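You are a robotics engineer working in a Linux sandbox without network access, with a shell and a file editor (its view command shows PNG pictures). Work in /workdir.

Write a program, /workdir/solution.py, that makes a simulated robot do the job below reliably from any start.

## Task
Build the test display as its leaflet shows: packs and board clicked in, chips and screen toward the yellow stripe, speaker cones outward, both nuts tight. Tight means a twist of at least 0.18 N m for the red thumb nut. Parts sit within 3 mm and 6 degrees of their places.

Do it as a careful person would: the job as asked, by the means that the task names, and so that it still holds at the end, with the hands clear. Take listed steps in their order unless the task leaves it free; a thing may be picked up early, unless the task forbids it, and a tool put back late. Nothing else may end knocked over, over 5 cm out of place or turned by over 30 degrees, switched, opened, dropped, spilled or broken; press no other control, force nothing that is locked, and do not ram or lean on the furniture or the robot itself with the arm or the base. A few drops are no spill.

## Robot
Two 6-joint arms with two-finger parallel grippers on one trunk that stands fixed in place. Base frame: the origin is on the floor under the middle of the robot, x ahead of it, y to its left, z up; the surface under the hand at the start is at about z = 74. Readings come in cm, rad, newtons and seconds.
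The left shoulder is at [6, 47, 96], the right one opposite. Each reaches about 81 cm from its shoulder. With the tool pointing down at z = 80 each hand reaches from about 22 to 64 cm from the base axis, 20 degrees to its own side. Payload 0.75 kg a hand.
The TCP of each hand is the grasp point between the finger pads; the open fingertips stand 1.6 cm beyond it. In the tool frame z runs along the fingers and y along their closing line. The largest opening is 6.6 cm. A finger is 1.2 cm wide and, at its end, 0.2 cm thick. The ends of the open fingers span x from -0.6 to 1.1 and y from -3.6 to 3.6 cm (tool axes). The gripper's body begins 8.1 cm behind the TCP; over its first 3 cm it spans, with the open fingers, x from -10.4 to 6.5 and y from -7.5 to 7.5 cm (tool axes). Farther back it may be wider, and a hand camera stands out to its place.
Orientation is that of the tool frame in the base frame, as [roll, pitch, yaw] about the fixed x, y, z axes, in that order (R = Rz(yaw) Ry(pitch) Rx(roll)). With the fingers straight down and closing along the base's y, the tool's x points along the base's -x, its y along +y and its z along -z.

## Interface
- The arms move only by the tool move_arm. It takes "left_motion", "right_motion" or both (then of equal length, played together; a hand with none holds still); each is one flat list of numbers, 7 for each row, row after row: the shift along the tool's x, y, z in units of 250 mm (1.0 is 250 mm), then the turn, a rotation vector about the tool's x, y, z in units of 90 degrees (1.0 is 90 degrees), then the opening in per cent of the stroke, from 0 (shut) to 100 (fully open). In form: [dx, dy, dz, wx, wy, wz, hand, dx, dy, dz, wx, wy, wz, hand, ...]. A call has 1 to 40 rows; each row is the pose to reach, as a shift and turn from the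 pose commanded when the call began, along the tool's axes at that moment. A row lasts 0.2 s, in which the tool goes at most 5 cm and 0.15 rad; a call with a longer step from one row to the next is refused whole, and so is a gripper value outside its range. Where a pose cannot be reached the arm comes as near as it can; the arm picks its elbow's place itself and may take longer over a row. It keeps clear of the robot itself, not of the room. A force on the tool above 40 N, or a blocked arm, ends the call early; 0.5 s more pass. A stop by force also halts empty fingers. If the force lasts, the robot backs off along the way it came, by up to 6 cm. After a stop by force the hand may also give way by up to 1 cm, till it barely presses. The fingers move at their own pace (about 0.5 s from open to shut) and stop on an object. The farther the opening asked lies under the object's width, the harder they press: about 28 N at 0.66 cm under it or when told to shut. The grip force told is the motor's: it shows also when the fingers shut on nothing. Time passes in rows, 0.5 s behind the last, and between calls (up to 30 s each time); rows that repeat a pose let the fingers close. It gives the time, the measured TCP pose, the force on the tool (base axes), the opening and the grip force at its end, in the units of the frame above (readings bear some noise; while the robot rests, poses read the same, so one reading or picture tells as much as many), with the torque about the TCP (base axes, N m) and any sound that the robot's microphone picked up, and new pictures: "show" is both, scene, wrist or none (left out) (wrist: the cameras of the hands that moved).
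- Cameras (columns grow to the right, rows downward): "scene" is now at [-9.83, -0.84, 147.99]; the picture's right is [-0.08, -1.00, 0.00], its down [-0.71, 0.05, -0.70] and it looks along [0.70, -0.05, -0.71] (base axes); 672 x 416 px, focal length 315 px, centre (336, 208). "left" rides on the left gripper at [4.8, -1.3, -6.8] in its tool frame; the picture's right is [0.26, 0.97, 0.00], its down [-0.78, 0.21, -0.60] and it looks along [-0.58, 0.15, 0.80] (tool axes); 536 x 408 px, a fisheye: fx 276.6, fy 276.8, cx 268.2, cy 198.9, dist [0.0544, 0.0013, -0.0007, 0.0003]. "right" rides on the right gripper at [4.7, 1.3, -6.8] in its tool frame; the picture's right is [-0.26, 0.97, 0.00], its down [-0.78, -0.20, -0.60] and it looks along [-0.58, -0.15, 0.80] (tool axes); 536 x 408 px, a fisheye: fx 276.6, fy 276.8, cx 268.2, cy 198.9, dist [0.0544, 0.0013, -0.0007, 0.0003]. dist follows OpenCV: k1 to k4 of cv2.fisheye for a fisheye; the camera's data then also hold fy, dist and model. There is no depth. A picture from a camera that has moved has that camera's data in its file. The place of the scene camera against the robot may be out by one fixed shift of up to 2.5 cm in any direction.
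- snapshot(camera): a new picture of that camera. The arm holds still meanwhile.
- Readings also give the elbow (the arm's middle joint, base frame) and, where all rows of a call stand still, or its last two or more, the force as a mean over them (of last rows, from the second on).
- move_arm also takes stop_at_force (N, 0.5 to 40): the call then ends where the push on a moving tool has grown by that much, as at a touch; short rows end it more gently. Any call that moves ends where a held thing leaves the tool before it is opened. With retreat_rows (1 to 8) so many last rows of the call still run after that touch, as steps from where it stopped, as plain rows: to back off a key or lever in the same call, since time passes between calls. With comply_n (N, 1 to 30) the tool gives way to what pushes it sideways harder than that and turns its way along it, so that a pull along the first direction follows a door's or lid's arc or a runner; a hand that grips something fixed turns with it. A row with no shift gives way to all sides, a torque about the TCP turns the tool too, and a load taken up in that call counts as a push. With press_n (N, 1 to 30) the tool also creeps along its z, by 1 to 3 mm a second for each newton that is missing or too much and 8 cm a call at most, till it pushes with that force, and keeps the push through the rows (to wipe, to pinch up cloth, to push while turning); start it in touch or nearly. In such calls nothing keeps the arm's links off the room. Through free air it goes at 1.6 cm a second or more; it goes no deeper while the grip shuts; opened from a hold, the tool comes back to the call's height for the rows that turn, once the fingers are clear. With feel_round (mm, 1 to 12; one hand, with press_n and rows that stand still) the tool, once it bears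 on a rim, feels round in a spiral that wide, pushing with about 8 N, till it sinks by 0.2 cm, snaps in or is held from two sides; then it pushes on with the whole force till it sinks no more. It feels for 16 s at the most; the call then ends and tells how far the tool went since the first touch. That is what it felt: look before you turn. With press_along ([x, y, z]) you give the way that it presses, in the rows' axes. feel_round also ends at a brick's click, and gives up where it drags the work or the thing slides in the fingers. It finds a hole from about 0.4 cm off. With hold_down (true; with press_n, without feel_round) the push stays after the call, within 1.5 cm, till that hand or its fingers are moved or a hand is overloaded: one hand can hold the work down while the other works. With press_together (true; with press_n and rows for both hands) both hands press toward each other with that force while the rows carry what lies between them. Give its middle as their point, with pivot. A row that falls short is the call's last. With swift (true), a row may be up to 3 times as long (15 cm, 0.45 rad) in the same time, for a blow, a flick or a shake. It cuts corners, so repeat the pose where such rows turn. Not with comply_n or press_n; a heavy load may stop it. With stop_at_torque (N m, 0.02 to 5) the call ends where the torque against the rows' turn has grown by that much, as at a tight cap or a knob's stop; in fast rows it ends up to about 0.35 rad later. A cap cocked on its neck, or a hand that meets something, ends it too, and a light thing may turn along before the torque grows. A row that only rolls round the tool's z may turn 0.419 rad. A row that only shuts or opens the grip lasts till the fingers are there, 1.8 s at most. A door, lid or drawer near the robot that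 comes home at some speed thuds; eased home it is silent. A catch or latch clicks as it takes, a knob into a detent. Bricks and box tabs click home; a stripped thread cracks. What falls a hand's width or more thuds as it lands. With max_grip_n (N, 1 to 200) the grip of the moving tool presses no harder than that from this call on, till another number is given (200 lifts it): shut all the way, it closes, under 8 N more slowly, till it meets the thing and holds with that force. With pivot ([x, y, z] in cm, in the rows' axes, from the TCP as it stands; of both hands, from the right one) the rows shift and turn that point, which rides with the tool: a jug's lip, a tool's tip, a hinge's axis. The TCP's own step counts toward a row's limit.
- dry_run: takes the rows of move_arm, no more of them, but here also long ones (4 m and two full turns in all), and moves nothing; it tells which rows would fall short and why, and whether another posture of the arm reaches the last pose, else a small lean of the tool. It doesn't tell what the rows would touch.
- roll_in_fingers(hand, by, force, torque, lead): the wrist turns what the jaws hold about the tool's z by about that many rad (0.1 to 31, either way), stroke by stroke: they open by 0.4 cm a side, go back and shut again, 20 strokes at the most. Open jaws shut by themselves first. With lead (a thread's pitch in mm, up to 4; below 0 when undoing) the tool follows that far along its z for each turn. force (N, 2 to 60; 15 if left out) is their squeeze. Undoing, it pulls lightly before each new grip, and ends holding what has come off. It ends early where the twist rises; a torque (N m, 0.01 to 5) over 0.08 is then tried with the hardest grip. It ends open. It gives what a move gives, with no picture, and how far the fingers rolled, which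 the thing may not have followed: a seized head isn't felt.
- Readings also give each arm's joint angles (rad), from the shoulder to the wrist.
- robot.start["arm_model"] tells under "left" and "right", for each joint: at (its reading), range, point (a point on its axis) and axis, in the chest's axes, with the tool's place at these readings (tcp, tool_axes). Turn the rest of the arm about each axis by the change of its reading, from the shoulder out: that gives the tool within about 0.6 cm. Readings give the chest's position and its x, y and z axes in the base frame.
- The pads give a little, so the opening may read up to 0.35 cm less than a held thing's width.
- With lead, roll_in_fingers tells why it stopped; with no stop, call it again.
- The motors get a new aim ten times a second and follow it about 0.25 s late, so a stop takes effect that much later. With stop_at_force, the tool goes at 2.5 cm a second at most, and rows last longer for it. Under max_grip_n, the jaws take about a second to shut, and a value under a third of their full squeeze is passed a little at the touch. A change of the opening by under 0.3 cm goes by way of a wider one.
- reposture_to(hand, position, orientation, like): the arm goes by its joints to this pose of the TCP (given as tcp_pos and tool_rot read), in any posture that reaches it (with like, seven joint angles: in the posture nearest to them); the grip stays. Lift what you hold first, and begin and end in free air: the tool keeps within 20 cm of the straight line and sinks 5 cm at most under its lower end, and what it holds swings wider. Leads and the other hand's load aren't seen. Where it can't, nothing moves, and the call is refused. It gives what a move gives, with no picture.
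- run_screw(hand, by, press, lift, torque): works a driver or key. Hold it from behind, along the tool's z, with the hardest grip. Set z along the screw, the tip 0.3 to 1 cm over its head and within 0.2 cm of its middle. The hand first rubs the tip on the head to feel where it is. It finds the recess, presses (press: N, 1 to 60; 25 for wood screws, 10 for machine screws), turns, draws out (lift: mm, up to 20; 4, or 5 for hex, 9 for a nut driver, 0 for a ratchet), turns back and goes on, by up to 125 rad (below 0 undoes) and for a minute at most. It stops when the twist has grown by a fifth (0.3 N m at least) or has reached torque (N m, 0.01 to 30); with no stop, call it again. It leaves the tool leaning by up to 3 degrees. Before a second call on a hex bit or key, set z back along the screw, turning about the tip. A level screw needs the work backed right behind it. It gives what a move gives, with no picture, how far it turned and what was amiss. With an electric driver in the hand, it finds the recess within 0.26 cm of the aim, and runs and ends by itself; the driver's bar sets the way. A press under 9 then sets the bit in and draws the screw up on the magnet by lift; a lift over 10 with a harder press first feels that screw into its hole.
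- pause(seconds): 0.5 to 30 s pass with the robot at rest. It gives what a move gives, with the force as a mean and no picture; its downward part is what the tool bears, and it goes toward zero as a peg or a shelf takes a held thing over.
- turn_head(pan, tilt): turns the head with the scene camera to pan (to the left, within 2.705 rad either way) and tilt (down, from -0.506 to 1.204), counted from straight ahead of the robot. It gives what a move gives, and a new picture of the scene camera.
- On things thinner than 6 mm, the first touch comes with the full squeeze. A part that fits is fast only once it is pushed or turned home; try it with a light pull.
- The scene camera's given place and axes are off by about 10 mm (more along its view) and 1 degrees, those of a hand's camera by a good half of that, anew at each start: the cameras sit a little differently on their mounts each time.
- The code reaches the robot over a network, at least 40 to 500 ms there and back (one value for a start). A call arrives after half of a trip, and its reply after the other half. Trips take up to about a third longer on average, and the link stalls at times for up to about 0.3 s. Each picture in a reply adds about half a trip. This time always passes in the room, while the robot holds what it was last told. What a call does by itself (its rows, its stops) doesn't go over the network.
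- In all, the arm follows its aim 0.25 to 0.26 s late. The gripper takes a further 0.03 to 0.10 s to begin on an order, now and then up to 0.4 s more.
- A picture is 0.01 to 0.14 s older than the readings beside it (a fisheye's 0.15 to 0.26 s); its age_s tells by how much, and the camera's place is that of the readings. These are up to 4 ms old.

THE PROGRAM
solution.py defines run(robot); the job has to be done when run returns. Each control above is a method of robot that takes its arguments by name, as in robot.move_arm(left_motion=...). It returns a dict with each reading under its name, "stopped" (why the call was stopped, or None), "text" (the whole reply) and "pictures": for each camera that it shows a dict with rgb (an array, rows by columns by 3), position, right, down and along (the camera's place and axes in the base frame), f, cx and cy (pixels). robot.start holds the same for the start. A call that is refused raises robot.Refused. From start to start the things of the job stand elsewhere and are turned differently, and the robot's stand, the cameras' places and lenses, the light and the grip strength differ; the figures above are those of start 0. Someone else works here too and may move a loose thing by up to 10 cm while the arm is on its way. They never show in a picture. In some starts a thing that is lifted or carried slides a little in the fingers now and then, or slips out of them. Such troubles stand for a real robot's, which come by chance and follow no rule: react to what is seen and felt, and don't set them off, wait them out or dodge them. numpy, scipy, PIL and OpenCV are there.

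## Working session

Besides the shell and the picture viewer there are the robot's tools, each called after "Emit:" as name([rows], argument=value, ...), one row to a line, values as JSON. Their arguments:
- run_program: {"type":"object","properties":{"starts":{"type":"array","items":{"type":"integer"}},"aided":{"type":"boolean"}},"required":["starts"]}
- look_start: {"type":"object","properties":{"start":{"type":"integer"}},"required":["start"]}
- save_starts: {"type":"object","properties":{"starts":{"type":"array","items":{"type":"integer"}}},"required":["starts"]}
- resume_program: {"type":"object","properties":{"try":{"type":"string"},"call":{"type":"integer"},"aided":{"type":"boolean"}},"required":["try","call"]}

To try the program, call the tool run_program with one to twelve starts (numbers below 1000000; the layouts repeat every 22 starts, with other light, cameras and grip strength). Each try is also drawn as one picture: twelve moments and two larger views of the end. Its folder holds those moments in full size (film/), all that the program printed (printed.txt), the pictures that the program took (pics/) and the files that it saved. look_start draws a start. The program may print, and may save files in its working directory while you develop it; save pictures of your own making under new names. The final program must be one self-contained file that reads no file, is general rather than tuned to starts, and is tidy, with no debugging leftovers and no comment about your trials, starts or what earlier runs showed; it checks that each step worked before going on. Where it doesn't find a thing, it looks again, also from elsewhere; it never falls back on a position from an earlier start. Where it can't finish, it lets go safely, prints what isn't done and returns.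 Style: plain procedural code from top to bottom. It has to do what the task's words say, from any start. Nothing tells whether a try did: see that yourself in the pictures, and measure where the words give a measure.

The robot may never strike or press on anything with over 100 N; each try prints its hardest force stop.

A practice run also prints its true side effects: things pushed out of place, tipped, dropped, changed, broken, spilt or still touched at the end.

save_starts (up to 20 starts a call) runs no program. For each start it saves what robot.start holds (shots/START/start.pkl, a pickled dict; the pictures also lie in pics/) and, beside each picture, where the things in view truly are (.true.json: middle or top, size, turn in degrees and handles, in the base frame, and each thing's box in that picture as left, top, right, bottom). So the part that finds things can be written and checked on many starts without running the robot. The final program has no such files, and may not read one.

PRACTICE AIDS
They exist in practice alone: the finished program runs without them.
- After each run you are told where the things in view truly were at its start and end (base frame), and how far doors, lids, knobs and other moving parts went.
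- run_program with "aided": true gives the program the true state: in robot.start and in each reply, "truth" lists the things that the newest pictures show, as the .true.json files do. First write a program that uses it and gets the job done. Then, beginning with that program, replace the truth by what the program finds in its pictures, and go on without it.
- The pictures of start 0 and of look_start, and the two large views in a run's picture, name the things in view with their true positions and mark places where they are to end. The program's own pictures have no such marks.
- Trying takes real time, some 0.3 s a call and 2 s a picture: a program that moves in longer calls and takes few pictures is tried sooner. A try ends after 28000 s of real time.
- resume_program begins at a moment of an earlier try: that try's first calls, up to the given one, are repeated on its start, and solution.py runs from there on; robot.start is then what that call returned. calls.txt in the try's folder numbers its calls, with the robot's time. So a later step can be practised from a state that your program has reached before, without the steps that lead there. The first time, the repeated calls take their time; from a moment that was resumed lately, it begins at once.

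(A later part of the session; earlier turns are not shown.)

```bash
cd /workdir; ls; ls src dev; wc -l src/*
```

```text
build.py
dev
fv.py
mont.py
pics
runs
shots
solution.py
src
src_v1
start0
sub.py
tr.sh
v
dev:
__pycache__
ba.py
baseposes.pkl
cal_005_start1.pkl
cal_005_start11.pkl
cal_005_start2.pkl
cal_006_start12.pkl
cal_006_start14.pkl
cal_006_start17.pkl
cal_006_start18.pkl
cal_006_start3.pkl
data.py
exp1.py
exp2.py
exp3.py
exp4.py
exp5.py
fake.py
fr.pkl
lib.py
pm.py
rec.py
shim.py
t1.py
t10.py
t11.py
t12.py
t13.py
t14.py
t15.py
t16.py
t17.py
t18.py
t19.py
t2.py
t20.py
t21.py
t22.py
t23.py
t24.py
t25.py
t3.py
t4.py
t5.py
t6.py
t7.py
t8.py
t9.py

src:
__pycache__
a_geom.py
b_solid.py
c_parts.py
d_vision.py
e_calib.py
f_room.py
g_motion.py
h_plan.py
i_look.py
j_find.py
k_skills.py
m_job.py
      0 src/__pycache__
    131 src/a_geom.py
    121 src/b_solid.py
    123 src/c_parts.py
    250 src/d_vision.py
    124 src/e_calib.py
     55 src/f_room.py
    144 src/g_motion.py
    207 src/h_plan.py
    134 src/i_look.py
    225 src/j_find.py
    273 src/k_skills.py
     65 src/m_job.py
   1852 totalwc: src/__pycache__: Is a directory
```

```bash
cd /workdir; cat src/a_geom.py src/b_solid.py src/c_parts.py
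```

```text
"""Builds the test display: packs, board, posts, speaker plates, back wall, screen, lid, nuts."""
import functools
import itertools
from types import SimpleNamespace as Record

import cv2
import numpy as np
from scipy.spatial import ConvexHull
from scipy.spatial.transform import Rotation

# ----------------------------------------------------------------------------------------------
# Poses: 4 x 4 matrices, lengths in cm, angles in rad
# ----------------------------------------------------------------------------------------------
DEG = np.pi / 180
EX, EY, EZ = np.eye(3)


def rot(vector):
    return cv2.Rodrigues(np.asarray(vector, float).reshape(3))[0]


def rotvec(R):
    return Rotation.from_matrix(R[:3, :3]).as_rotvec()


def pose(p=(0, 0, 0), R=None):
    T = np.eye(4)
    T[:3, 3] = p
    if R is not None:
        T[:3, :3] = R
    return T


def shift(x=0.0, y=0.0, z=0.0):
    return pose((x, y, z))


def turn(axis, angle):
    return pose(R=rot(np.asarray(axis, float) * angle))


def inv(T):
    return np.linalg.inv(T)


def apply(T, points):
    return np.asarray(points, float) @ T[:3, :3].T + T[:3, 3]


def nudge(T, step):
    """T shifted by step[:3] and turned by step[3:] about its own origin, both in the outer axes."""
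    return pose(T[:3, 3] + step[:3], rot(step[3:]) @ T[:3, :3])


def gap(A, B):
    """The step that nudges A to B."""
    return np.r_[B[:3, 3] - A[:3, 3], rotvec(B[:3, :3] @ A[:3, :3].T)]


def blend(A, B, share):
    return nudge(A, gap(A, B) * share)


def norm(v):
    return float(np.linalg.norm(v))


def unit(v):
    v = np.asarray(v, float)
    return v / np.maximum(np.linalg.norm(v, axis=-1, keepdims=True), 1e-12)


def wrap(angle, period=2 * np.pi):
    return (angle + period / 2) % period - period / 2


def heading(T):
    """The turn of a pose about the vertical, read from its y axis."""
    return float(np.arctan2(-T[0, 1], T[1, 1]))


def lean(T):
    return float(np.arccos(np.clip(T[2, 2], -1, 1)))


# ----------------------------------------------------------------------------------------------
# Arm kinematics. Joints: waist, shoulder, elbow, forearm roll, wrist pitch, wrist roll
# ----------------------------------------------------------------------------------------------
HANDS = ("left", "right")
SIDE = {"left": -1.0, "right": 1.0}
SHOULDER = {"left": np.array([6.01, 47.0, 96.01]), "right": np.array([6.01, -47.0, 96.01])}
UPPER_ARM, FOREARM, HAND_LENGTH, ELBOW_BEND = 30.58, 30.0, 19.97, 0.196
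JOINT_LOW = np.array([-3.05, -1.81, 0.035, -3.05, -1.83, -3.05])
JOINT_HIGH = np.array([3.05, 1.22, 3.10, 3.05, 2.19, 3.05])
DOWN = np.diag([-1.0, 1.0, -1.0])


def forward(hand, q):
    """The tool's pose at joint angles q, and each joint's point and axis."""
    s = SIDE[hand]
    R0 = rot(EZ * s * q[0])
    elbow = SHOULDER[hand] + R0 @ rot(EY * (q[1] + ELBOW_BEND)) @ EZ * UPPER_ARM
    R2 = R0 @ rot(EY * (q[1] + q[2]))
    wrist = elbow + R2[:, 2] * FOREARM
    R3 = R2 @ rot(EZ * s * q[3])
    R = R3 @ rot(EY * q[4]) @ rot(EZ * s * q[5])
    points = np.array([SHOULDER[hand], SHOULDER[hand], elbow, wrist, wrist, wrist])
    axes = np.array([s * EZ, R0[:, 1], R0[:, 1], s * R2[:, 2], R3[:, 1], s * R[:, 2]])
    return pose(wrist + R[:, 2] * HAND_LENGTH, R), points, axes


def jacobian(hand, q):
    T, points, axes = forward(hand, q)
    return np.vstack([np.cross(axes, T[:3, 3] - points).T, axes.T])


def inverse(hand, T):
    """Joint angles for a tool pose or a stack of them, elbow up; out of reach the arm is given stretched."""
    s = SIDE[hand]
    x, y, z = (T[..., :3, 3] - T[..., :3, 2] * HAND_LENGTH - SHOULDER[hand]).T
    azimuth = np.arctan2(y, x)
    bend = np.arccos(np.clip((x * x + y * y + z * z - UPPER_ARM ** 2 - FOREARM ** 2) / (2 * UPPER_ARM * FOREARM), -1, 1))
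    upper = np.arctan2(np.hypot(x, y), z) - np.arctan2(FOREARM * np.sin(bend), UPPER_ARM + FOREARM * np.cos(bend))
    M = Rotation.from_euler("ZY", np.array([azimuth, upper + bend]).T).inv().as_matrix() @ T[..., :3, :3]
    return np.array([s * azimuth, upper - ELBOW_BEND, bend + ELBOW_BEND, s * np.arctan2(M[..., 1, 2], M[..., 0, 2]),
                     np.arccos(np.clip(M[..., 2, 2], -1, 1)), s * np.arctan2(M[..., 2, 1], -M[..., 2, 0])]).T


def read_pose(reply, hand):
    return pose(reply[hand + "_tcp_pos"], Rotation.from_euler("xyz", reply[hand + "_tool_rot"]).as_matrix())


# ----------------------------------------------------------------------------------------------
# Shapes made of convex solids
# ----------------------------------------------------------------------------------------------
def solid(points, colour, edged=True):
    """The convex hull of the points, with its faces and edges."""
    points = np.asarray(points, float)
    hull = ConvexHull(points)
    planes, face = np.unique(np.round(hull.equations, 5) + 0.0, axis=0, return_inverse=True)
    face, edges = face.ravel(), []
    for i, corners in enumerate(hull.simplices):
        for k, j in enumerate(hull.neighbors[i]):
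            if edged and j > i and face[i] != face[j]:
                a, b = np.delete(corners, k)
                edges.append(np.r_[points[a], points[b], planes[face[i], :3], planes[face[j], :3]])
    return Record(points=points, planes=planes, edges=np.array(edges).reshape(-1, 12), colour=np.array(colour, float))


def box(xs, ys, zs, colour, edged=True):
    return solid(list(itertools.product(xs, ys, zs)), colour, edged)


def both(half, middle=0.0):
    return middle - half, middle + half


def disc(x, y, rings, colour, sides=12, edged=True):
    """A body of revolution about a vertical axis, from (radius, height) pairs."""
    turns = np.arange(sides) * 2 * np.pi / sides
    return solid([(x + r * np.cos(a), y + r * np.sin(a), z) for r, z in rings for a in turns], colour, edged)


def face_disc(y, z, radius, xs, colour, sides=24):
    turns = np.arange(sides) * 2 * np.pi / sides
    return solid([(x, y + radius * np.cos(a), z + radius * np.sin(a)) for x in xs for a in turns], colour)


def frame(xs, ys, inner_xs, inner_ys, zs, colour):
    return [box((xs[0], inner_xs[0]), ys, zs, colour), box((inner_xs[1], xs[1]), ys, zs, colour),
            box(inner_xs, (ys[0], inner_ys[0]), zs, colour), box(inner_xs, (inner_ys[1], ys[1]), zs, colour)]


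def pocketed(xs, ys, zs, pockets, colour):
    """A plate with rectangular pockets (xs, ys) right through it, cut into strips."""
    cuts, solids = sorted({*ys, *(y for _, pys in pockets for y in pys)}), []
    for y0, y1 in zip(cuts, cuts[1:]):
        inside = sorted(pxs for pxs, pys in pockets if pys[0] <= y0 and y1 <= pys[1])
        stops = [xs[0], *(x for pxs in inside for x in pxs), xs[1]]
        solids += [box(stops[i:i + 2], (y0, y1), zs, colour) for i in range(0, len(stops), 2)]
    return solids


def rounded(xs, ys, radius, zs, colour):
    cuts = ((0, radius), (0.3 * radius, 0.3 * radius), (radius, 0))
    return solid([(x + sx * a, y + sy * b, z) for x, sx in zip(xs, (1, -1)) for y, sy in zip(ys, (1, -1))
                  for a, b in cuts for z in zs], colour)


def edge_points(solids, spacing):
    edges = np.vstack([s.edges for s in solids])
    return np.vstack([np.linspace(e[:3], e[3:6], int(norm(e[3:6] - e[:3]) / spacing) + 2) for e in edges])


def shape(solids, bulk=None):
    """A shape as it looks (solids) and as the hands must keep clear of it (bulk: boxes, or its whole outline)."""
    points = np.vstack([s.points for s in solids])
    low, high = points.min(0), points.max(0)
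    bulk = np.array([np.c_[low, high]] if bulk is None else bulk, float)
    return Record(solids=solids, low=low, high=high, middle=(low + high) / 2, radius=norm(high - low) / 2,
                  edges=np.vstack([s.edges for s in solids]), bulk=bulk,
                  outline=edge_points([box(*b, (0, 0, 0)) for b in bulk], 0.4))


def thing(name, form, T, home=None):
    """home: the rack, tray or base that the thing stands in."""
    return Record(name=name, shape=form, T=T, home=home)


def among(item, things):
    return any(item is other for other in things)


def middle(item):
    return apply(item.T, item.shape.middle)


def carry_along(group, T):
    """Puts the group's first thing at T; the others keep their places on it."""
    move = T @ inv(group[0].T)
    for item in group:
        item.T = move @ item.T


def cast(origin, rays, things):
    """What the rays meet first: distance, index of the thing, colour and normal of the face."""
    nearness, owner = np.zeros(len(rays)), np.full(len(rays), -1)
    colour, normal = np.zeros((len(rays), 3)), np.zeros((len(rays), 3))
    for index, item in enumerate(things):
        R, form = item.T[:3, :3], item.shape
        eye, local = (origin - item.T[:3, 3]) @ R, rays @ R
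        local[np.abs(local) < 1e-9] = 1e-9
        low, high = (form.low - 1e-3 - eye) / local, (form.high + 1e-3 - eye) / local
        far = np.maximum(low, high).min(1)
        chosen = np.flatnonzero((np.minimum(low, high).max(1) < far) & (far > 0))
        if not len(chosen):
            continue
        local = local[chosen].T
        for s in form.solids:
            height = s.planes[:, :3] @ eye + s.planes[:, 3]
            front = height > 0
            if not front.any():
                continue
            closeness = (s.planes[:, :3] / -np.where(np.abs(height) < 1e-9, -1e-9, height)[:, None]) @ local
            entry = closeness[front].min(0)
            hit = np.flatnonzero(entry > np.maximum(closeness[~front].max(0, initial=0), nearness[chosen]))
            if len(hit):
                at = chosen[hit]
                nearness[at], owner[at], colour[at] = entry[hit], index, s.colour
                normal[at] = s.planes[front, :3][closeness[front][:, hit].argmin(0)] @ R.T
    return 1 / np.maximum(nearness, 1e-4), owner, colour, normal



# ----------------------------------------------------------------------------------------------
# The kit. Each frame has its origin under the middle, x toward the back and y along the length
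# ----------------------------------------------------------------------------------------------
GREY, DARK, SLATE, BLACK = (172, 172, 178), (70, 70, 72), (55, 55, 58), (22, 22, 24)
WHITE, CREAM, ALU, STEEL = (225, 222, 205), (225, 218, 198), (190, 190, 188), (150, 150, 150)
YELLOW, GOLD, ORANGE, RED = (225, 190, 50), (230, 190, 110), (200, 130, 30), (205, 45, 40)
GREEN, TEAL, BLUE, NAVY, SKY = (40, 95, 45), (30, 140, 145), (40, 90, 200), (20, 60, 110), (150, 185, 215)
TABLE_TOP = 74.0
RODS = [(a * 3.0, b * 6.8) for a in (1, -1) for b in (1, -1)]
ROD_TOP = 11.6


def base_shape():
    pockets = [(both(1.03, x), both(1.03, y)) for x, y in RODS] + [(both(1.03, 1.1), both(1.93, y)) for y in both(2.6)]
    solids = [box(both(5), both(8.8), (0, 1.2), DARK), box((-4.78, -4.17), both(5.43), (1.7, 1.71), YELLOW),
              box(both(0.11, -1.4), both(3), (1.7, 2.33), DARK)]
    solids += pocketed(both(4.9), both(8.7), (1.2, 1.696), pockets, DARK)
    solids += pocketed(both(4.9), both(8.7), (1.696, 1.7), pockets, GREY)
    solids += frame(both(0.4, -1.4), both(3.32), both(0.11, -1.4), both(3), (1.7, 2.38), WHITE)
    solids += [box(both(0.3, 1.1), both(0.25, y + k), (1.2, 1.25), GOLD) for y in both(2.6) for k in (-1, 0, 1)]
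    solids += [disc(x, y, [(0.24, 1.2), (0.24, ROD_TOP - 0.3), (0.12, ROD_TOP)], STEEL) for x, y in RODS]
    return shape(solids, [(both(5), both(8.8), (0, 1.7)), (both(0.4, -1.4), both(3.3), (1.7, 2.4))]
                 + [(both(0.22, x), both(0.22, y), (1.7, ROD_TOP)) for x, y in RODS])


def pack_shape():
    cuts = [(a, b, z) for a, b in ((0, 0.15), (0.15, 0), (0.045, 0.045)) for z in (0.9, 6.45)]
    cuts += [(0.045, 0.15, 6.555), (0.15, 0.045, 6.555), (0.15, 0.15, 6.6)]
    body = solid([(sx * (1 - a), sy * (1.89 - b), z) for sx in (-1, 1) for sy in (-1, 1) for a, b, z in cuts], BLUE)
    return shape([body, box(both(1), both(1.9), (0, 0.9), SLATE), box(both(1.01), both(1.3), (3.03, 5.07), WHITE)])


def board_shape():
    return shape([box(both(0.06), both(4.2), (0.65, 6.4), GREEN), box(both(0.06), both(2.95), (0, 0.65), GOLD),
                  box((-0.3, 0), both(1.2), (2.7, 5), SLATE), box((-0.3, 0), (-3.17, -2.19), (3.68, 4.66), SLATE)])


def post_shape():
    corners = [box((a * 0.32, a * 0.99), (b * 0.32, b * 0.99), (0, 8.5), ALU) for a in (-1, 1) for b in (-1, 1)]
    return shape(corners + [box(both(0.52), both(0.52), (0, 8.5), ALU), disc(0, 0, [(0.26, -0.005), (0.26, 8.505)], DARK)])


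def speaker_shape():
    return shape([box(both(0.26), both(2.45), (0, 7.9), RED), face_disc(0, 4.45, 1.76, (-0.29, 0), SLATE),
                  face_disc(0, 4.45, 0.98, (0, 0.93), ALU)],
                 [(both(0.27), both(2.45), (0, 7.9)), ((0, 0.93), both(1), both(1, 4.45))])


def wall_shape():
    return shape([box(both(0.26), both(6.23), (0, 7.9), TEAL)]
                 + [box(both(0.27), both(0.15, k * 0.697), (1.8, 6.2), SLATE) for k in range(-6, 7)])


def screen_shape():
    return shape([box(both(0.26), both(6.25), (0, 7.9), SLATE), box((-0.27, 0), both(5.56), (0.55, 7.36), NAVY),
                  box((0, 0.27), both(5.63), (0.4, 7.56), CREAM), box((0, 0.28), both(1.46), (0.5, 2.57), ORANGE)])


def lid_shape():
    solids = [box(both(4.2), both(8), (0, 0.42), YELLOW), box(both(0.65), both(3.75), (1.9, 2.35), YELLOW)]
    solids += [box(both(0.65), (s * 2.65, s * 3.75), (0.42, 1.9), YELLOW) for s in (-1, 1)]
    solids += [disc(x, y, [(0.27, -0.005), (0.27, 0.425)], (120, 95, 30)) for x, y in RODS]
    return shape(solids, [(both(4.2), both(8), (0, 0.42)), (both(0.65), both(3.75), (0.42, 2.4))])


def nut_shape():
    return shape([disc(0, 0, [(1.31, 0.3), (1.31, 1.5)], RED, 24), disc(0, 0, [(0.5, 0), (0.5, 0.3)], RED),
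                  disc(0, 0, [(0.25, -0.005), (0.25, 1.505)], (60, 20, 20))],
                 [(both(a), both(b), (0, 1.5)) for a, b in ((1.28, 0.45), (0.45, 1.28), (0.98, 0.98))])


def rack_shape():
    slots = [(both(w, x), both(half, y), (0.6, 1.4)) for x, y, w, half in (
        (-10.5, 0, 0.6, 6.6), (-3.5, 0, 0.45, 3.3), (3.5, 4.1, 0.6, 2.8), (3.5, -4.1, 0.6, 2.8), (10.5, 0, 0.6, 6.6))]
    return shape([rounded(both(13), both(7.8), 0.6, (0, 0.6), CREAM)] + [box(*s, CREAM) for s in slots],
                 [(both(13), both(7.8), (0, 0.6))] + slots)


def tray_shape():
    rims = [s for y in both(3.6) for s in frame(both(1.3, -2.5), both(2.2, y), both(1.05, -2.5), both(1.95, y), (0.6, 1.1), CREAM)]
    return shape([rounded(both(13), both(7), 0.6, (0, 0.6), CREAM)] + rims,
                 [(both(13), both(7), (0, 0.6))] + [np.c_[s.points.min(0), s.points.max(0)] for s in rims])


def finger_solid(side, width, levels):
    return solid([(x, side * (width / 2 + y), z) for xs, ys, z in levels for x in xs for y in ys], BLACK)


SHAPES = {"base": base_shape(), "pack": pack_shape(), "board": board_shape(), "post": post_shape(),
          "speaker": speaker_shape(), "wall": wall_shape(), "screen": screen_shape(), "lid": lid_shape(),
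          "nut": nut_shape(), "rack": rack_shape(), "tray": tray_shape()}
# what the rack and the tray hold, and where
STOCK = {"rack": [("screen", -10.5, 0), ("board", -3.5, 0), ("speaker", 3.5, 4.1), ("speaker", 3.5, -4.1), ("wall", 10.5, 0)],
         "tray": [("post", x, y) for x in (5, 10.5) for y in (3.5, -3.5)]}
STOCK_LEVEL, LID_LEVEL = 0.6, 1.5
DECK = ((-20, 18), both(70), (70, 83.3))  # the robot's own, on which the arms stand
TABLE = shape([box((0, 90), both(90), (70, TABLE_TOP), SKY, False), box(*DECK, DARK, False)])
ROBOT = shape([box(*DECK, DARK)], [DECK] + [(both(9, 6), both(9, y), (83, 100)) for y in both(47)])
FINGER_TIP = [((-0.13, 0.88), (0, 0.14), 1.56), ((-1.41, 1.59), (0.35, 1.72), -2)]
FINGER_ROOT = [FINGER_TIP[1], ((-2.6, 2.2), (0.5, 3.2), -5.5), ((-2.4, 2.2), (0.5, 3.2), -8.1)]
FINGER_BULGE = [((1, 1.6), (0.35, 1.7), -1.8), ((1, 3.2), (0.5, 2.8), -4.3), ((1, 3.2), (0.5, 3.2), -6),
                ((1, 2.5), (0.5, 3.2), -8.1)]
PAD = np.array([0.33, 0.0, 1.0])


@functools.cache
def finger_shapes(width):
    """The fingers' tips, whose outline is known well, and the rest of them."""
    tips = shape([finger_solid(s, width, FINGER_TIP) for s in (-1, 1)])
    tips.edges = tips.edges[np.maximum(tips.edges[:, 2], tips.edges[:, 5]) > 0]
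    return tips, shape([finger_solid(s, width, levels) for s in (-1, 1) for levels in (FINGER_ROOT, FINGER_BULGE)])


@functools.cache
def hand_shape(hand, width):
    tips, roots = finger_shapes(width)
    body = [box(both(3.2), both(7.5), (-11.5, -8.1), BLACK), box((-10.4, 0), both(3), (-14, -9.3), BLACK),
            box((3.3, 6.5), both(1.5, SIDE[hand] * 1.3), (-10, -6), BLACK), box((-4, 4.5), both(4), (-24, -11), BLACK)]
    whole = shape(tips.solids + roots.solids + body)
    whole.outline = np.vstack([edge_points(tips.solids, 0.3), edge_points(roots.solids + body, 0.8)])
    return whole
```

```bash
cd /workdir; cat src/d_vision.py src/e_calib.py
```

```text
# ----------------------------------------------------------------------------------------------
# Pictures, and fitting the shapes' edges to them
# ----------------------------------------------------------------------------------------------
OPPONENT = np.float32([[0.5, 1.0, 0.5], [0.9, -1.0, 0.5], [0.2, 0.0, -1.0]])  # brightness, red, yellow
OPPONENT[:, 1:] *= 1.5
WHITENESS = 1.6


def make_view(picture):
    T = pose(picture["position"], np.column_stack([picture["right"], picture["down"], picture["along"]]))
    U, _, V = np.linalg.svd(T[:3, :3])
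    T[:3, :3] = U @ V
    rgb = np.asarray(picture["rgb"], np.float32)
    return Record(T=T, rgb=rgb, light=cv2.GaussianBlur((rgb / 255) ** 2.2, (0, 0), 0.6), slopes={},
                  focal=np.array([picture["f"], picture.get("fy", picture["f"])]),
                  centre=np.array([picture["cx"], picture["cy"]]) - 0.5, dist=picture.get("dist"),
                  hands=[], table=thing("table", TABLE, np.eye(4)))


def bend(view, angle):
    a2, k = angle * angle, view.dist
    return angle * (1 + a2 * (k[0] + a2 * (k[1] + a2 * (k[2] + a2 * k[3]))))


def project(view, points):
    local = (np.asarray(points, float) - view.T[:3, 3]) @ view.T[:3, :3]
    if view.dist is None:
        return local[..., :2] / np.maximum(local[..., 2:], 1e-3) * view.focal + view.centre
    r = np.maximum(np.linalg.norm(local[..., :2], axis=-1, keepdims=True), 1e-9)
    return local[..., :2] / r * bend(view, np.minimum(np.arctan2(r, local[..., 2:]), 1.7)) * view.focal + view.centre


def rays_of(view, pixels):
    xy = (np.asarray(pixels, float) - view.centre) / view.focal
    r = np.maximum(np.linalg.norm(xy, axis=-1, keepdims=True), 1e-9)
    angle = np.arctan(r) if view.dist is None else r
    if view.dist is not None:
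        for _ in range(6):
            angle = angle * r / bend(view, angle)
    return np.concatenate([xy / r * np.sin(angle), np.cos(angle)], -1) @ view.T[:3, :3].T


def on_level(view, pixels, z):
    rays = rays_of(view, pixels)
    return view.T[:3, 3] + rays * (z - view.T[2, 3]) / np.minimum(rays[..., 2:], -1e-3)


def in_picture(view, pixels, margin=4):
    height, width = view.rgb.shape[:2]
    inside = (pixels.min(-1) > margin) & (pixels[..., 0] < width - margin) & (pixels[..., 1] < height - margin)
    return inside & (np.linalg.norm(pixels - view.centre, axis=-1) < (1e4 if view.dist is None else 315))


def pixel_values(image, pixels):
    flat = pixels.reshape(-1, 2).astype(np.float32)
    flat = np.vstack([flat, np.zeros((-len(flat) % 512, 2), np.float32)]).reshape(-1, 512, 2)
    values = cv2.remap(image, flat, None, cv2.INTER_LINEAR, borderMode=cv2.BORDER_REPLICATE)
    return values.reshape(flat.shape[0] * 512, -1)[:pixels.size // 2].reshape(*pixels.shape[:-1], -1)


def pixel_shifts(view, points):
    """How each point's pixel moves as the point moves: N x 2 x 3."""
    here = project(view, points)
    return here, np.stack([(project(view, points + e * 1e-3) - here) * 1e3 for e in np.eye(3)], -1)


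def lit(colour, normal):
    return colour * (0.66 + 0.34 * np.maximum(normal[:, 2:], 0) + 0.12 * np.minimum(normal[:, 2:], 0))


def edge_marks(view, wanted, others, spacing=4.0):
    """Points on the visible edges of the wanted things, with the step in colour expected across each."""
    eye, parts = view.T[:3, 3], []
    for index, item in enumerate(wanted):
        edges = item.shape.edges
        sight = apply(inv(item.T), eye) - edges[:, :3]
        first, second = (sight * edges[:, 6:9]).sum(1) > 0, (sight * edges[:, 9:]).sum(1) > 0
        edges = edges[(first != second) | (first & ((edges[:, 6:9] * edges[:, 9:]).sum(1) < 0.8))]
        ends = project(view, apply(item.T, edges[:, :6].reshape(-1, 2, 3)))
        length = np.minimum(np.linalg.norm(ends[:, 1] - ends[:, 0], axis=1), 600) / spacing
        count = np.floor(length + (np.arange(len(edges)) * 0.618) % 1).astype(int)
        which = np.repeat(np.arange(len(edges)), count)
        share = (np.arange(len(which)) - np.repeat(np.cumsum(count) - count, count) + 0.5) / count[which]
        along = edges[which, 3:6] - edges[which, :3]
        local = edges[which, :3] + along * share[:, None]
        parts.append((np.full(len(which), index), local, apply(item.T, local), unit(along) @ item.T[:3, :3].T))
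    owner, local, points, along = (np.concatenate(p) for p in zip(*parts))
    pixels, shifts = pixel_shifts(view, points)
    keep = in_picture(view, pixels)
    owner, local, points, along, pixels, shifts = (a[keep] for a in (owner, local, points, along, pixels, shifts))
    across = unit(np.einsum("nij,nj->ni", shifts, along))[:, ::-1] * [1, -1]
    sides = np.array([-0.5, 0.5, -1.8, 1.8])[:, None, None]
    distance, hit, colour, normal = cast(eye, rays_of(view, pixels + sides * across).reshape(-1, 3), wanted + others)
    shade = (lit(colour, normal) @ OPPONENT).reshape(4, -1, 3)
    level = shade[..., 0].mean(0) / WHITENESS + 30
    distance, hit, normal = distance.reshape(4, -1), hit.reshape(4, -1), normal.reshape(4, -1, 3)
    behind = distance - np.linalg.norm(points - eye, axis=1)
    seen = ((hit[:2] == owner) & (np.abs(behind[:2]) < 0.3)).any(0) & (behind[:2].min(0) > -0.4)
    seen &= ~((hit[2:] != owner) & (behind[2:] < -0.6)).any(0)
    step = (shade[1] + shade[3] - shade[0] - shade[2]) / 2 / level[:, None]
    size = np.linalg.norm(step, axis=1)
    crease = ((normal[0] * normal[1]).sum(1) < 0.8) | (np.abs(behind[0] - behind[1]) > 1.0)
    sure = (np.linalg.norm(shade[1] - shade[0], axis=1) > 0.2 * level) & (size > 0.2)
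    keep = seen & (sure | crease)
    weight = np.where(sure, np.clip(size * 1.6, 0.5, 1.0), 0.35)
    return Record(owner=owner[keep], local=local[keep], across=across[keep], step=unit(step[keep]), sure=sure[keep],
                  weight=weight[keep])


def strength(slope, step, sure):
    """How well a slope in colour (last axis) tells of the expected edge, from 0 to 1."""
    size = np.sqrt((slope * slope).sum(-1)) + 1e-6
    agreed = np.maximum((slope * step).sum(-1), 0)
    value = np.where(sure, agreed * agreed / size, size)
    return value, value * value / (value * value + 0.05 ** 2)


def slope_image(view, blur):
    if blur not in view.slopes:
        image = cv2.GaussianBlur(view.rgb @ OPPONENT, (0, 0), blur)
        level = (image[..., :1] / WHITENESS + 25) / (blur / 1.3)
        view.slopes[blur] = np.concatenate([np.gradient(image, axis=1) / level, np.gradient(image, axis=0) / level],
                                           2).reshape(-1, 6)
    return view.slopes[blur]


def freedom(slide, twist, axes=None):
    """How far a pose may be off: one column for each way, shifts in cm and turns in degrees about the axes."""
    axes = np.eye(3) if axes is None else axes[:3, :3]
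    columns = np.kron(np.eye(2), axes) * np.r_[np.broadcast_to(slide, 3), np.broadcast_to(twist, 3) * DEG]
    return columns[:, np.abs(columns).sum(0) > 0]


def mark_points(wanted, marks):
    frames = np.array([item.T for item in wanted])[marks.owner]
    return np.einsum("nij,nj->ni", frames[:, :3, :3], marks.local) + frames[:, :3, 3]


def some_marks(marks, count):
    return np.unique(np.linspace(0, len(marks.owner) - 1, count).astype(int))


def edge_score(view, pixels, marks, pick, blur):
    """How well the picked marks lie on edges, for each of many sets of their pixels."""
    height, width = view.rgb.shape[:2]
    spots = np.rint(pixels).astype(int)
    slopes = slope_image(view, blur)[np.clip(spots[..., 1], 0, height - 1) * width + np.clip(spots[..., 0], 0, width - 1)]
    across = marks.across[pick].astype(np.float32)
    slope = slopes[..., :3] * across[:, :1] + slopes[..., 3:] * across[:, 1:]
    return strength(slope * 0.6, marks.step[pick].astype(np.float32), marks.sure[pick])[1] @ marks.weight[pick] / marks.weight[pick].sum()


def sweep(view, wanted, others, shifts, blur):
    """How well the things would fit the picture at each of the shifts."""
    marks = edge_marks(view, wanted, others)
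    if len(marks.owner) < 8:
        return np.zeros(len(shifts))
    pick = some_marks(marks, 140)
    return edge_score(view, project(view, mark_points(wanted, marks)[pick] + shifts[:, None]), marks, pick, blur)


def hunt(view, pixels, motion, marks, count):
    """Searches the likely values for the few that lay the marks on edges."""
    pick = some_marks(marks, 260)
    pixels, motion, weight = pixels[pick], motion[pick], marks.weight[pick] / marks.weight[pick].sum()
    rows = np.einsum("ni,nik->nk", marks.across[pick], motion)
    power, ways = np.linalg.eigh(rows.T @ (rows * weight[:, None]))
    power = np.sqrt(np.maximum(power, 1e-9))
    dice = np.random.default_rng(0)

    def rate(values, blur):
        spots = pixels + (values @ motion.reshape(-1, len(power)).T).reshape(len(values), -1, 2)
        return edge_score(view, spots, marks, pick, blur) - 0.006 * (values * values).sum(1)

    tries = int(np.clip(np.prod(np.maximum(power / 1.2, 1)) * 3, 100, 2500))
    values = np.vstack([np.zeros(len(power)), (dice.normal(size=(tries, len(power))) * 1.2 * (power > 1.2)) @ ways.T])
    for blur, keep, reach in ((3.0, 6 * count, 3.0), (3.0, 4 * count, 2.0), (2.0, 3 * count, 1.5), (2.0, count, 0.0)):
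        order = np.argsort(-np.concatenate([rate(v, blur) for v in np.array_split(values, len(values) // 300 + 1)]))
        places, best = values[order] @ ways * power, []
        free = np.ones(len(order), bool)
        while len(best) < keep and free.any():
            best.append(np.argmax(free))
            free &= np.linalg.norm(places - places[best[-1]], axis=1) > 3.0
        values = values[order[best]]
        if reach:
            jitter = dice.normal(size=(20, len(values), len(power))) * np.minimum(0.6 * reach / power, 0.5) @ ways.T
            values = np.vstack([values, (values + jitter).reshape(-1, len(power))])
    return values


def snap(view, pixels, motion, marks, values, reaches):
    """Moves the values till the marks lie on the nearest fitting edges; also gives each mark's quality."""
    offsets = np.arange(-7, 7.1, 0.5)
    along = marks.across[:, ::-1] * [1, -1]
    line = pixels[:, None] + offsets[:, None] * marks.across[:, None]
    light = sum(pixel_values(view.light, line + k * along[:, None]) for k in (-1.2, 0, 1.2)) / 3
    profile = 255 * light ** 0.4545 @ OPPONENT
    slope = profile[:, 2:] - profile[:, :-2]
    level = (profile[:, 2:, 0] + profile[:, :-2, 0]) / 2 / WHITENESS + 25
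    value, _ = strength(255 * (light[:, 2:] - light[:, :-2]) @ OPPONENT, marks.step[:, None], marks.sure[:, None])
    _, score = strength(slope / level[..., None], marks.step[:, None], marks.sure[:, None])
    before, here, after = value[:, :-2], value[:, 1:-1], value[:, 2:]
    score = score[:, 1:-1] * ((here >= before) & (here > after))
    spots = offsets[2:-2] + 0.25 * np.clip((after - before) / np.maximum(2 * here - before - after, 1e-6), -1, 1)
    rows, change = np.einsum("ni,nik->nk", marks.across, motion), np.zeros(len(values))
    for reach in reaches:
        pull = score * np.exp(-0.5 * ((spots - (rows @ change)[:, None]) / reach) ** 2)
        best = pull.argmax(1)[:, None]
        weight = np.take_along_axis(pull, best, 1)[:, 0] * marks.weight / max(reach, 1.0) ** 2
        information = rows.T @ (rows * weight[:, None]) + np.eye(len(values))
        change = np.linalg.solve(information, rows.T @ (weight * np.take_along_axis(spots, best, 1)[:, 0]) - values)
    quality = (score * np.exp(-0.5 * (spots - (rows @ change)[:, None]) ** 2)).max(1)
    return values + change, quality, information


def fit(view, wanted, others, ways, pivot, riders=(), search=4):
    """Moves the wanted things and their riders together, turning about the pivot, till their edges lie on the picture's."""
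    starts = [(item, item.T) for item in [*wanted, *riders]]

    def displace(values):
        step = ways @ values
        for item, T in starts:
            item.T = pose(pivot + step[:3], rot(step[3:])) @ pose(-pivot) @ T

    def motion():
        points = mark_points(wanted, marks)
        pixels, shifts = pixel_shifts(view, points)
        return pixels, np.concatenate([shifts, np.cross((points - pivot)[:, None], shifts)], 2) @ ways

    values = np.zeros(ways.shape[1])
    nothing = Record(score=0.0, count=0.0, values=values, spread=np.eye(len(values)))
    marks, rated = edge_marks(view, wanted, others), []
    if len(marks.owner) < 8:
        return nothing
    for values in hunt(view, *motion(), marks, search):
        for reaches in ((3, 3, 2, 2), (2, 1.5, 1, 1)):
            displace(values)
            values, quality, _ = snap(view, *motion(), marks, values, reaches)
        rated.append((np.average(quality, weights=marks.weight) - 0.004 * values @ values, values))
    values = max(rated, key=lambda r: r[0])[1]
    for reaches in ((2.5, 2, 1.5, 1), (1.2, 1, 0.8, 0.8)):
        displace(values)
        marks = edge_marks(view, wanted, others, 3.0)
        if len(marks.owner) < 8:
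            return nothing
        values, quality, information = snap(view, *motion(), marks, values, reaches)
    displace(values)
    return Record(score=float(np.average(quality, weights=marks.weight)), count=float(marks.weight.sum()), values=values,
                  spread=np.linalg.inv(information), marks=marks, quality=quality)


# ----------------------------------------------------------------------------------------------
# What is not known exactly, in one Kalman filter. For each arm: six joint offsets, a shift of the
# shoulder, the camera's mount, and an error of the present posture. Then the loose base's place on
# the table, and the pose of the part being worked on (in the hand's frame while it is held)
# ----------------------------------------------------------------------------------------------
POSTURE_DOUBT = np.r_[[0.07] * 3, [0.16 * DEG] * 3]
ARM_DOUBT = np.r_[np.array([2.0, 0.8, 0.8, 2.0, 2.0, 2.2]) * DEG, 1.5, 1.5, 0.5, [0.45] * 3, [0.45 * DEG] * 3, POSTURE_DOUBT]
SPAN = {"left": np.arange(0, 21), "right": np.arange(21, 42)}
BASE, PART, UNKNOWNS = np.arange(42, 45), np.arange(45, 51), 51
ON_TABLE = np.eye(6)[:, [0, 1, 5]]


def make_arm(hand, reply):
    T = read_pose(reply, hand)
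    q = inverse(hand, T)
    lens = make_view(reply["pictures"][hand])
    return Record(name=hand, errors=np.zeros(21), q=q, aim=q, play=np.zeros(6), load=np.zeros(6), opening=100.0,
                  width=reply[hand + "_gripper_width"], lens=lens, mount=inv(T) @ lens.T, held=None, grip=None)


def make_job(robot):
    return Record(robot=robot, arms={hand: make_arm(hand, robot.start) for hand in HANDS}, things=[], seated={},
                  doubt=np.diag(np.r_[ARM_DOUBT, ARM_DOUBT, np.zeros(9)] ** 2), base=None, part=None, back=200.0,
                  tray=None, spots=[], scene_shift=np.zeros(3), heard="")


def group_of(job, carrier):
    return [carrier] + [t for t in job.things if t.home is carrier]


def other_arm(job, arm):
    return job.arms["left" if arm.name == "right" else "right"]


def holder_of(job, part):
    return next((arm for arm in job.arms.values() if arm.held is part), None)


def tool_at(arm, q, errors=None):
    errors = arm.errors if errors is None else errors
    return nudge(pose(errors[6:9]) @ forward(arm.name, q + errors[:6])[0], errors[15:])


def tool_of(arm):
    return tool_at(arm, arm.q)


def joints_for(arm, T):
    return inverse(arm.name, pose(-arm.errors[6:9]) @ nudge(T, -arm.errors[15:])) - arm.errors[:6]


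def mount_of(arm, errors=None):
    return nudge(arm.mount, (arm.errors if errors is None else errors)[9:15])


def loosen(job, span, ways, keep=1.0):
    """Adds to the doubt about some unknowns, keeping a share of what was known of them."""
    job.doubt[span] *= keep
    job.doubt[:, span] *= keep
    job.doubt[np.ix_(span, span)] += ways @ ways.T


def note_posture(job, arm, q):
    keep = np.exp(-norm(q - arm.q) / 0.9)
    arm.q, arm.errors = q, np.r_[arm.errors[:15], arm.errors[15:] * keep]
    loosen(job, SPAN[arm.name][15:], np.diag(POSTURE_DOUBT) * np.sqrt(1 - keep * keep), keep)
    if arm.held:
        arm.held.T = tool_of(arm) @ arm.grip


def jostle_base(job, slide, twist):
    loosen(job, BASE, np.diag([slide, slide, twist * DEG]))


def attend(job, part, ways, pivot=None):
    """Makes this the part being worked on; it may be off by the ways, turning about the pivot."""
    holder = holder_of(job, part)
    origin = (holder.grip if holder else part.T)[:3, 3]
    lever = np.zeros(3) if pivot is None else origin - pivot
    job.part = part
    loosen(job, PART, np.vstack([ways[:3] + np.cross(ways[3:].T, lever).T, ways[3:]]), 0.0)


def pose_if(job, item, step):
    """Where a thing or a hand would be if the unknowns were changed by the step."""
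    def tool(arm):
        return tool_at(arm, arm.q, arm.errors + step[SPAN[arm.name]])

    if item.name in HANDS:
        return tool(item)
    if item is job.base:
        return nudge(item.T, ON_TABLE @ step[BASE])
    holder = holder_of(job, item)
    return tool(holder) @ nudge(holder.grip, step[PART]) if holder else nudge(item.T, step[PART])


def doubt_in_view(job, arm, item):
    """How a thing's seeming pose in the arm's camera answers to the unknowns, and the ways in which it may be off."""
    def seen(step):
        return camera @ inv(pose_if(job, arm, step) @ mount_of(arm, arm.errors + step[SPAN[arm.name]])) @ pose_if(job, item, step)

    camera = tool_of(arm) @ mount_of(arm)
    here = seen(np.zeros(UNKNOWNS))
    response = np.array([gap(here, seen(step)) for step in np.eye(UNKNOWNS) * 1e-4]).T * 1e4
    return response, np.linalg.cholesky(response @ job.doubt @ response.T + np.diag([0.01] * 3 + [0.03 * DEG] * 3) ** 2)


def learn(job, response, ways, result, worth):
    """Updates the unknowns from a fit, which counts for so many independent marks at the most."""
    information, share = np.linalg.inv(result.spread), min(1.0, worth / result.count)
    spread = np.linalg.inv(share * information + (1 - share) * np.eye(6))
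    gain = job.doubt @ response.T @ np.linalg.inv(ways).T
    step = gain @ spread @ information @ result.values * share
    job.doubt = job.doubt - gain @ (np.eye(6) - spread) @ gain.T
    carry_along([t for t in group_of(job, job.base) if t is not job.part], nudge(job.base.T, ON_TABLE @ step[BASE]))
    if job.part and not holder_of(job, job.part):
        carry_along(group_of(job, job.part), nudge(job.part.T, step[PART]))
    for arm in job.arms.values():
        arm.errors = arm.errors + step[SPAN[arm.name]]
        if arm.held:
            arm.grip = nudge(arm.grip, step[PART])
            arm.held.T = tool_of(arm) @ arm.grip
```

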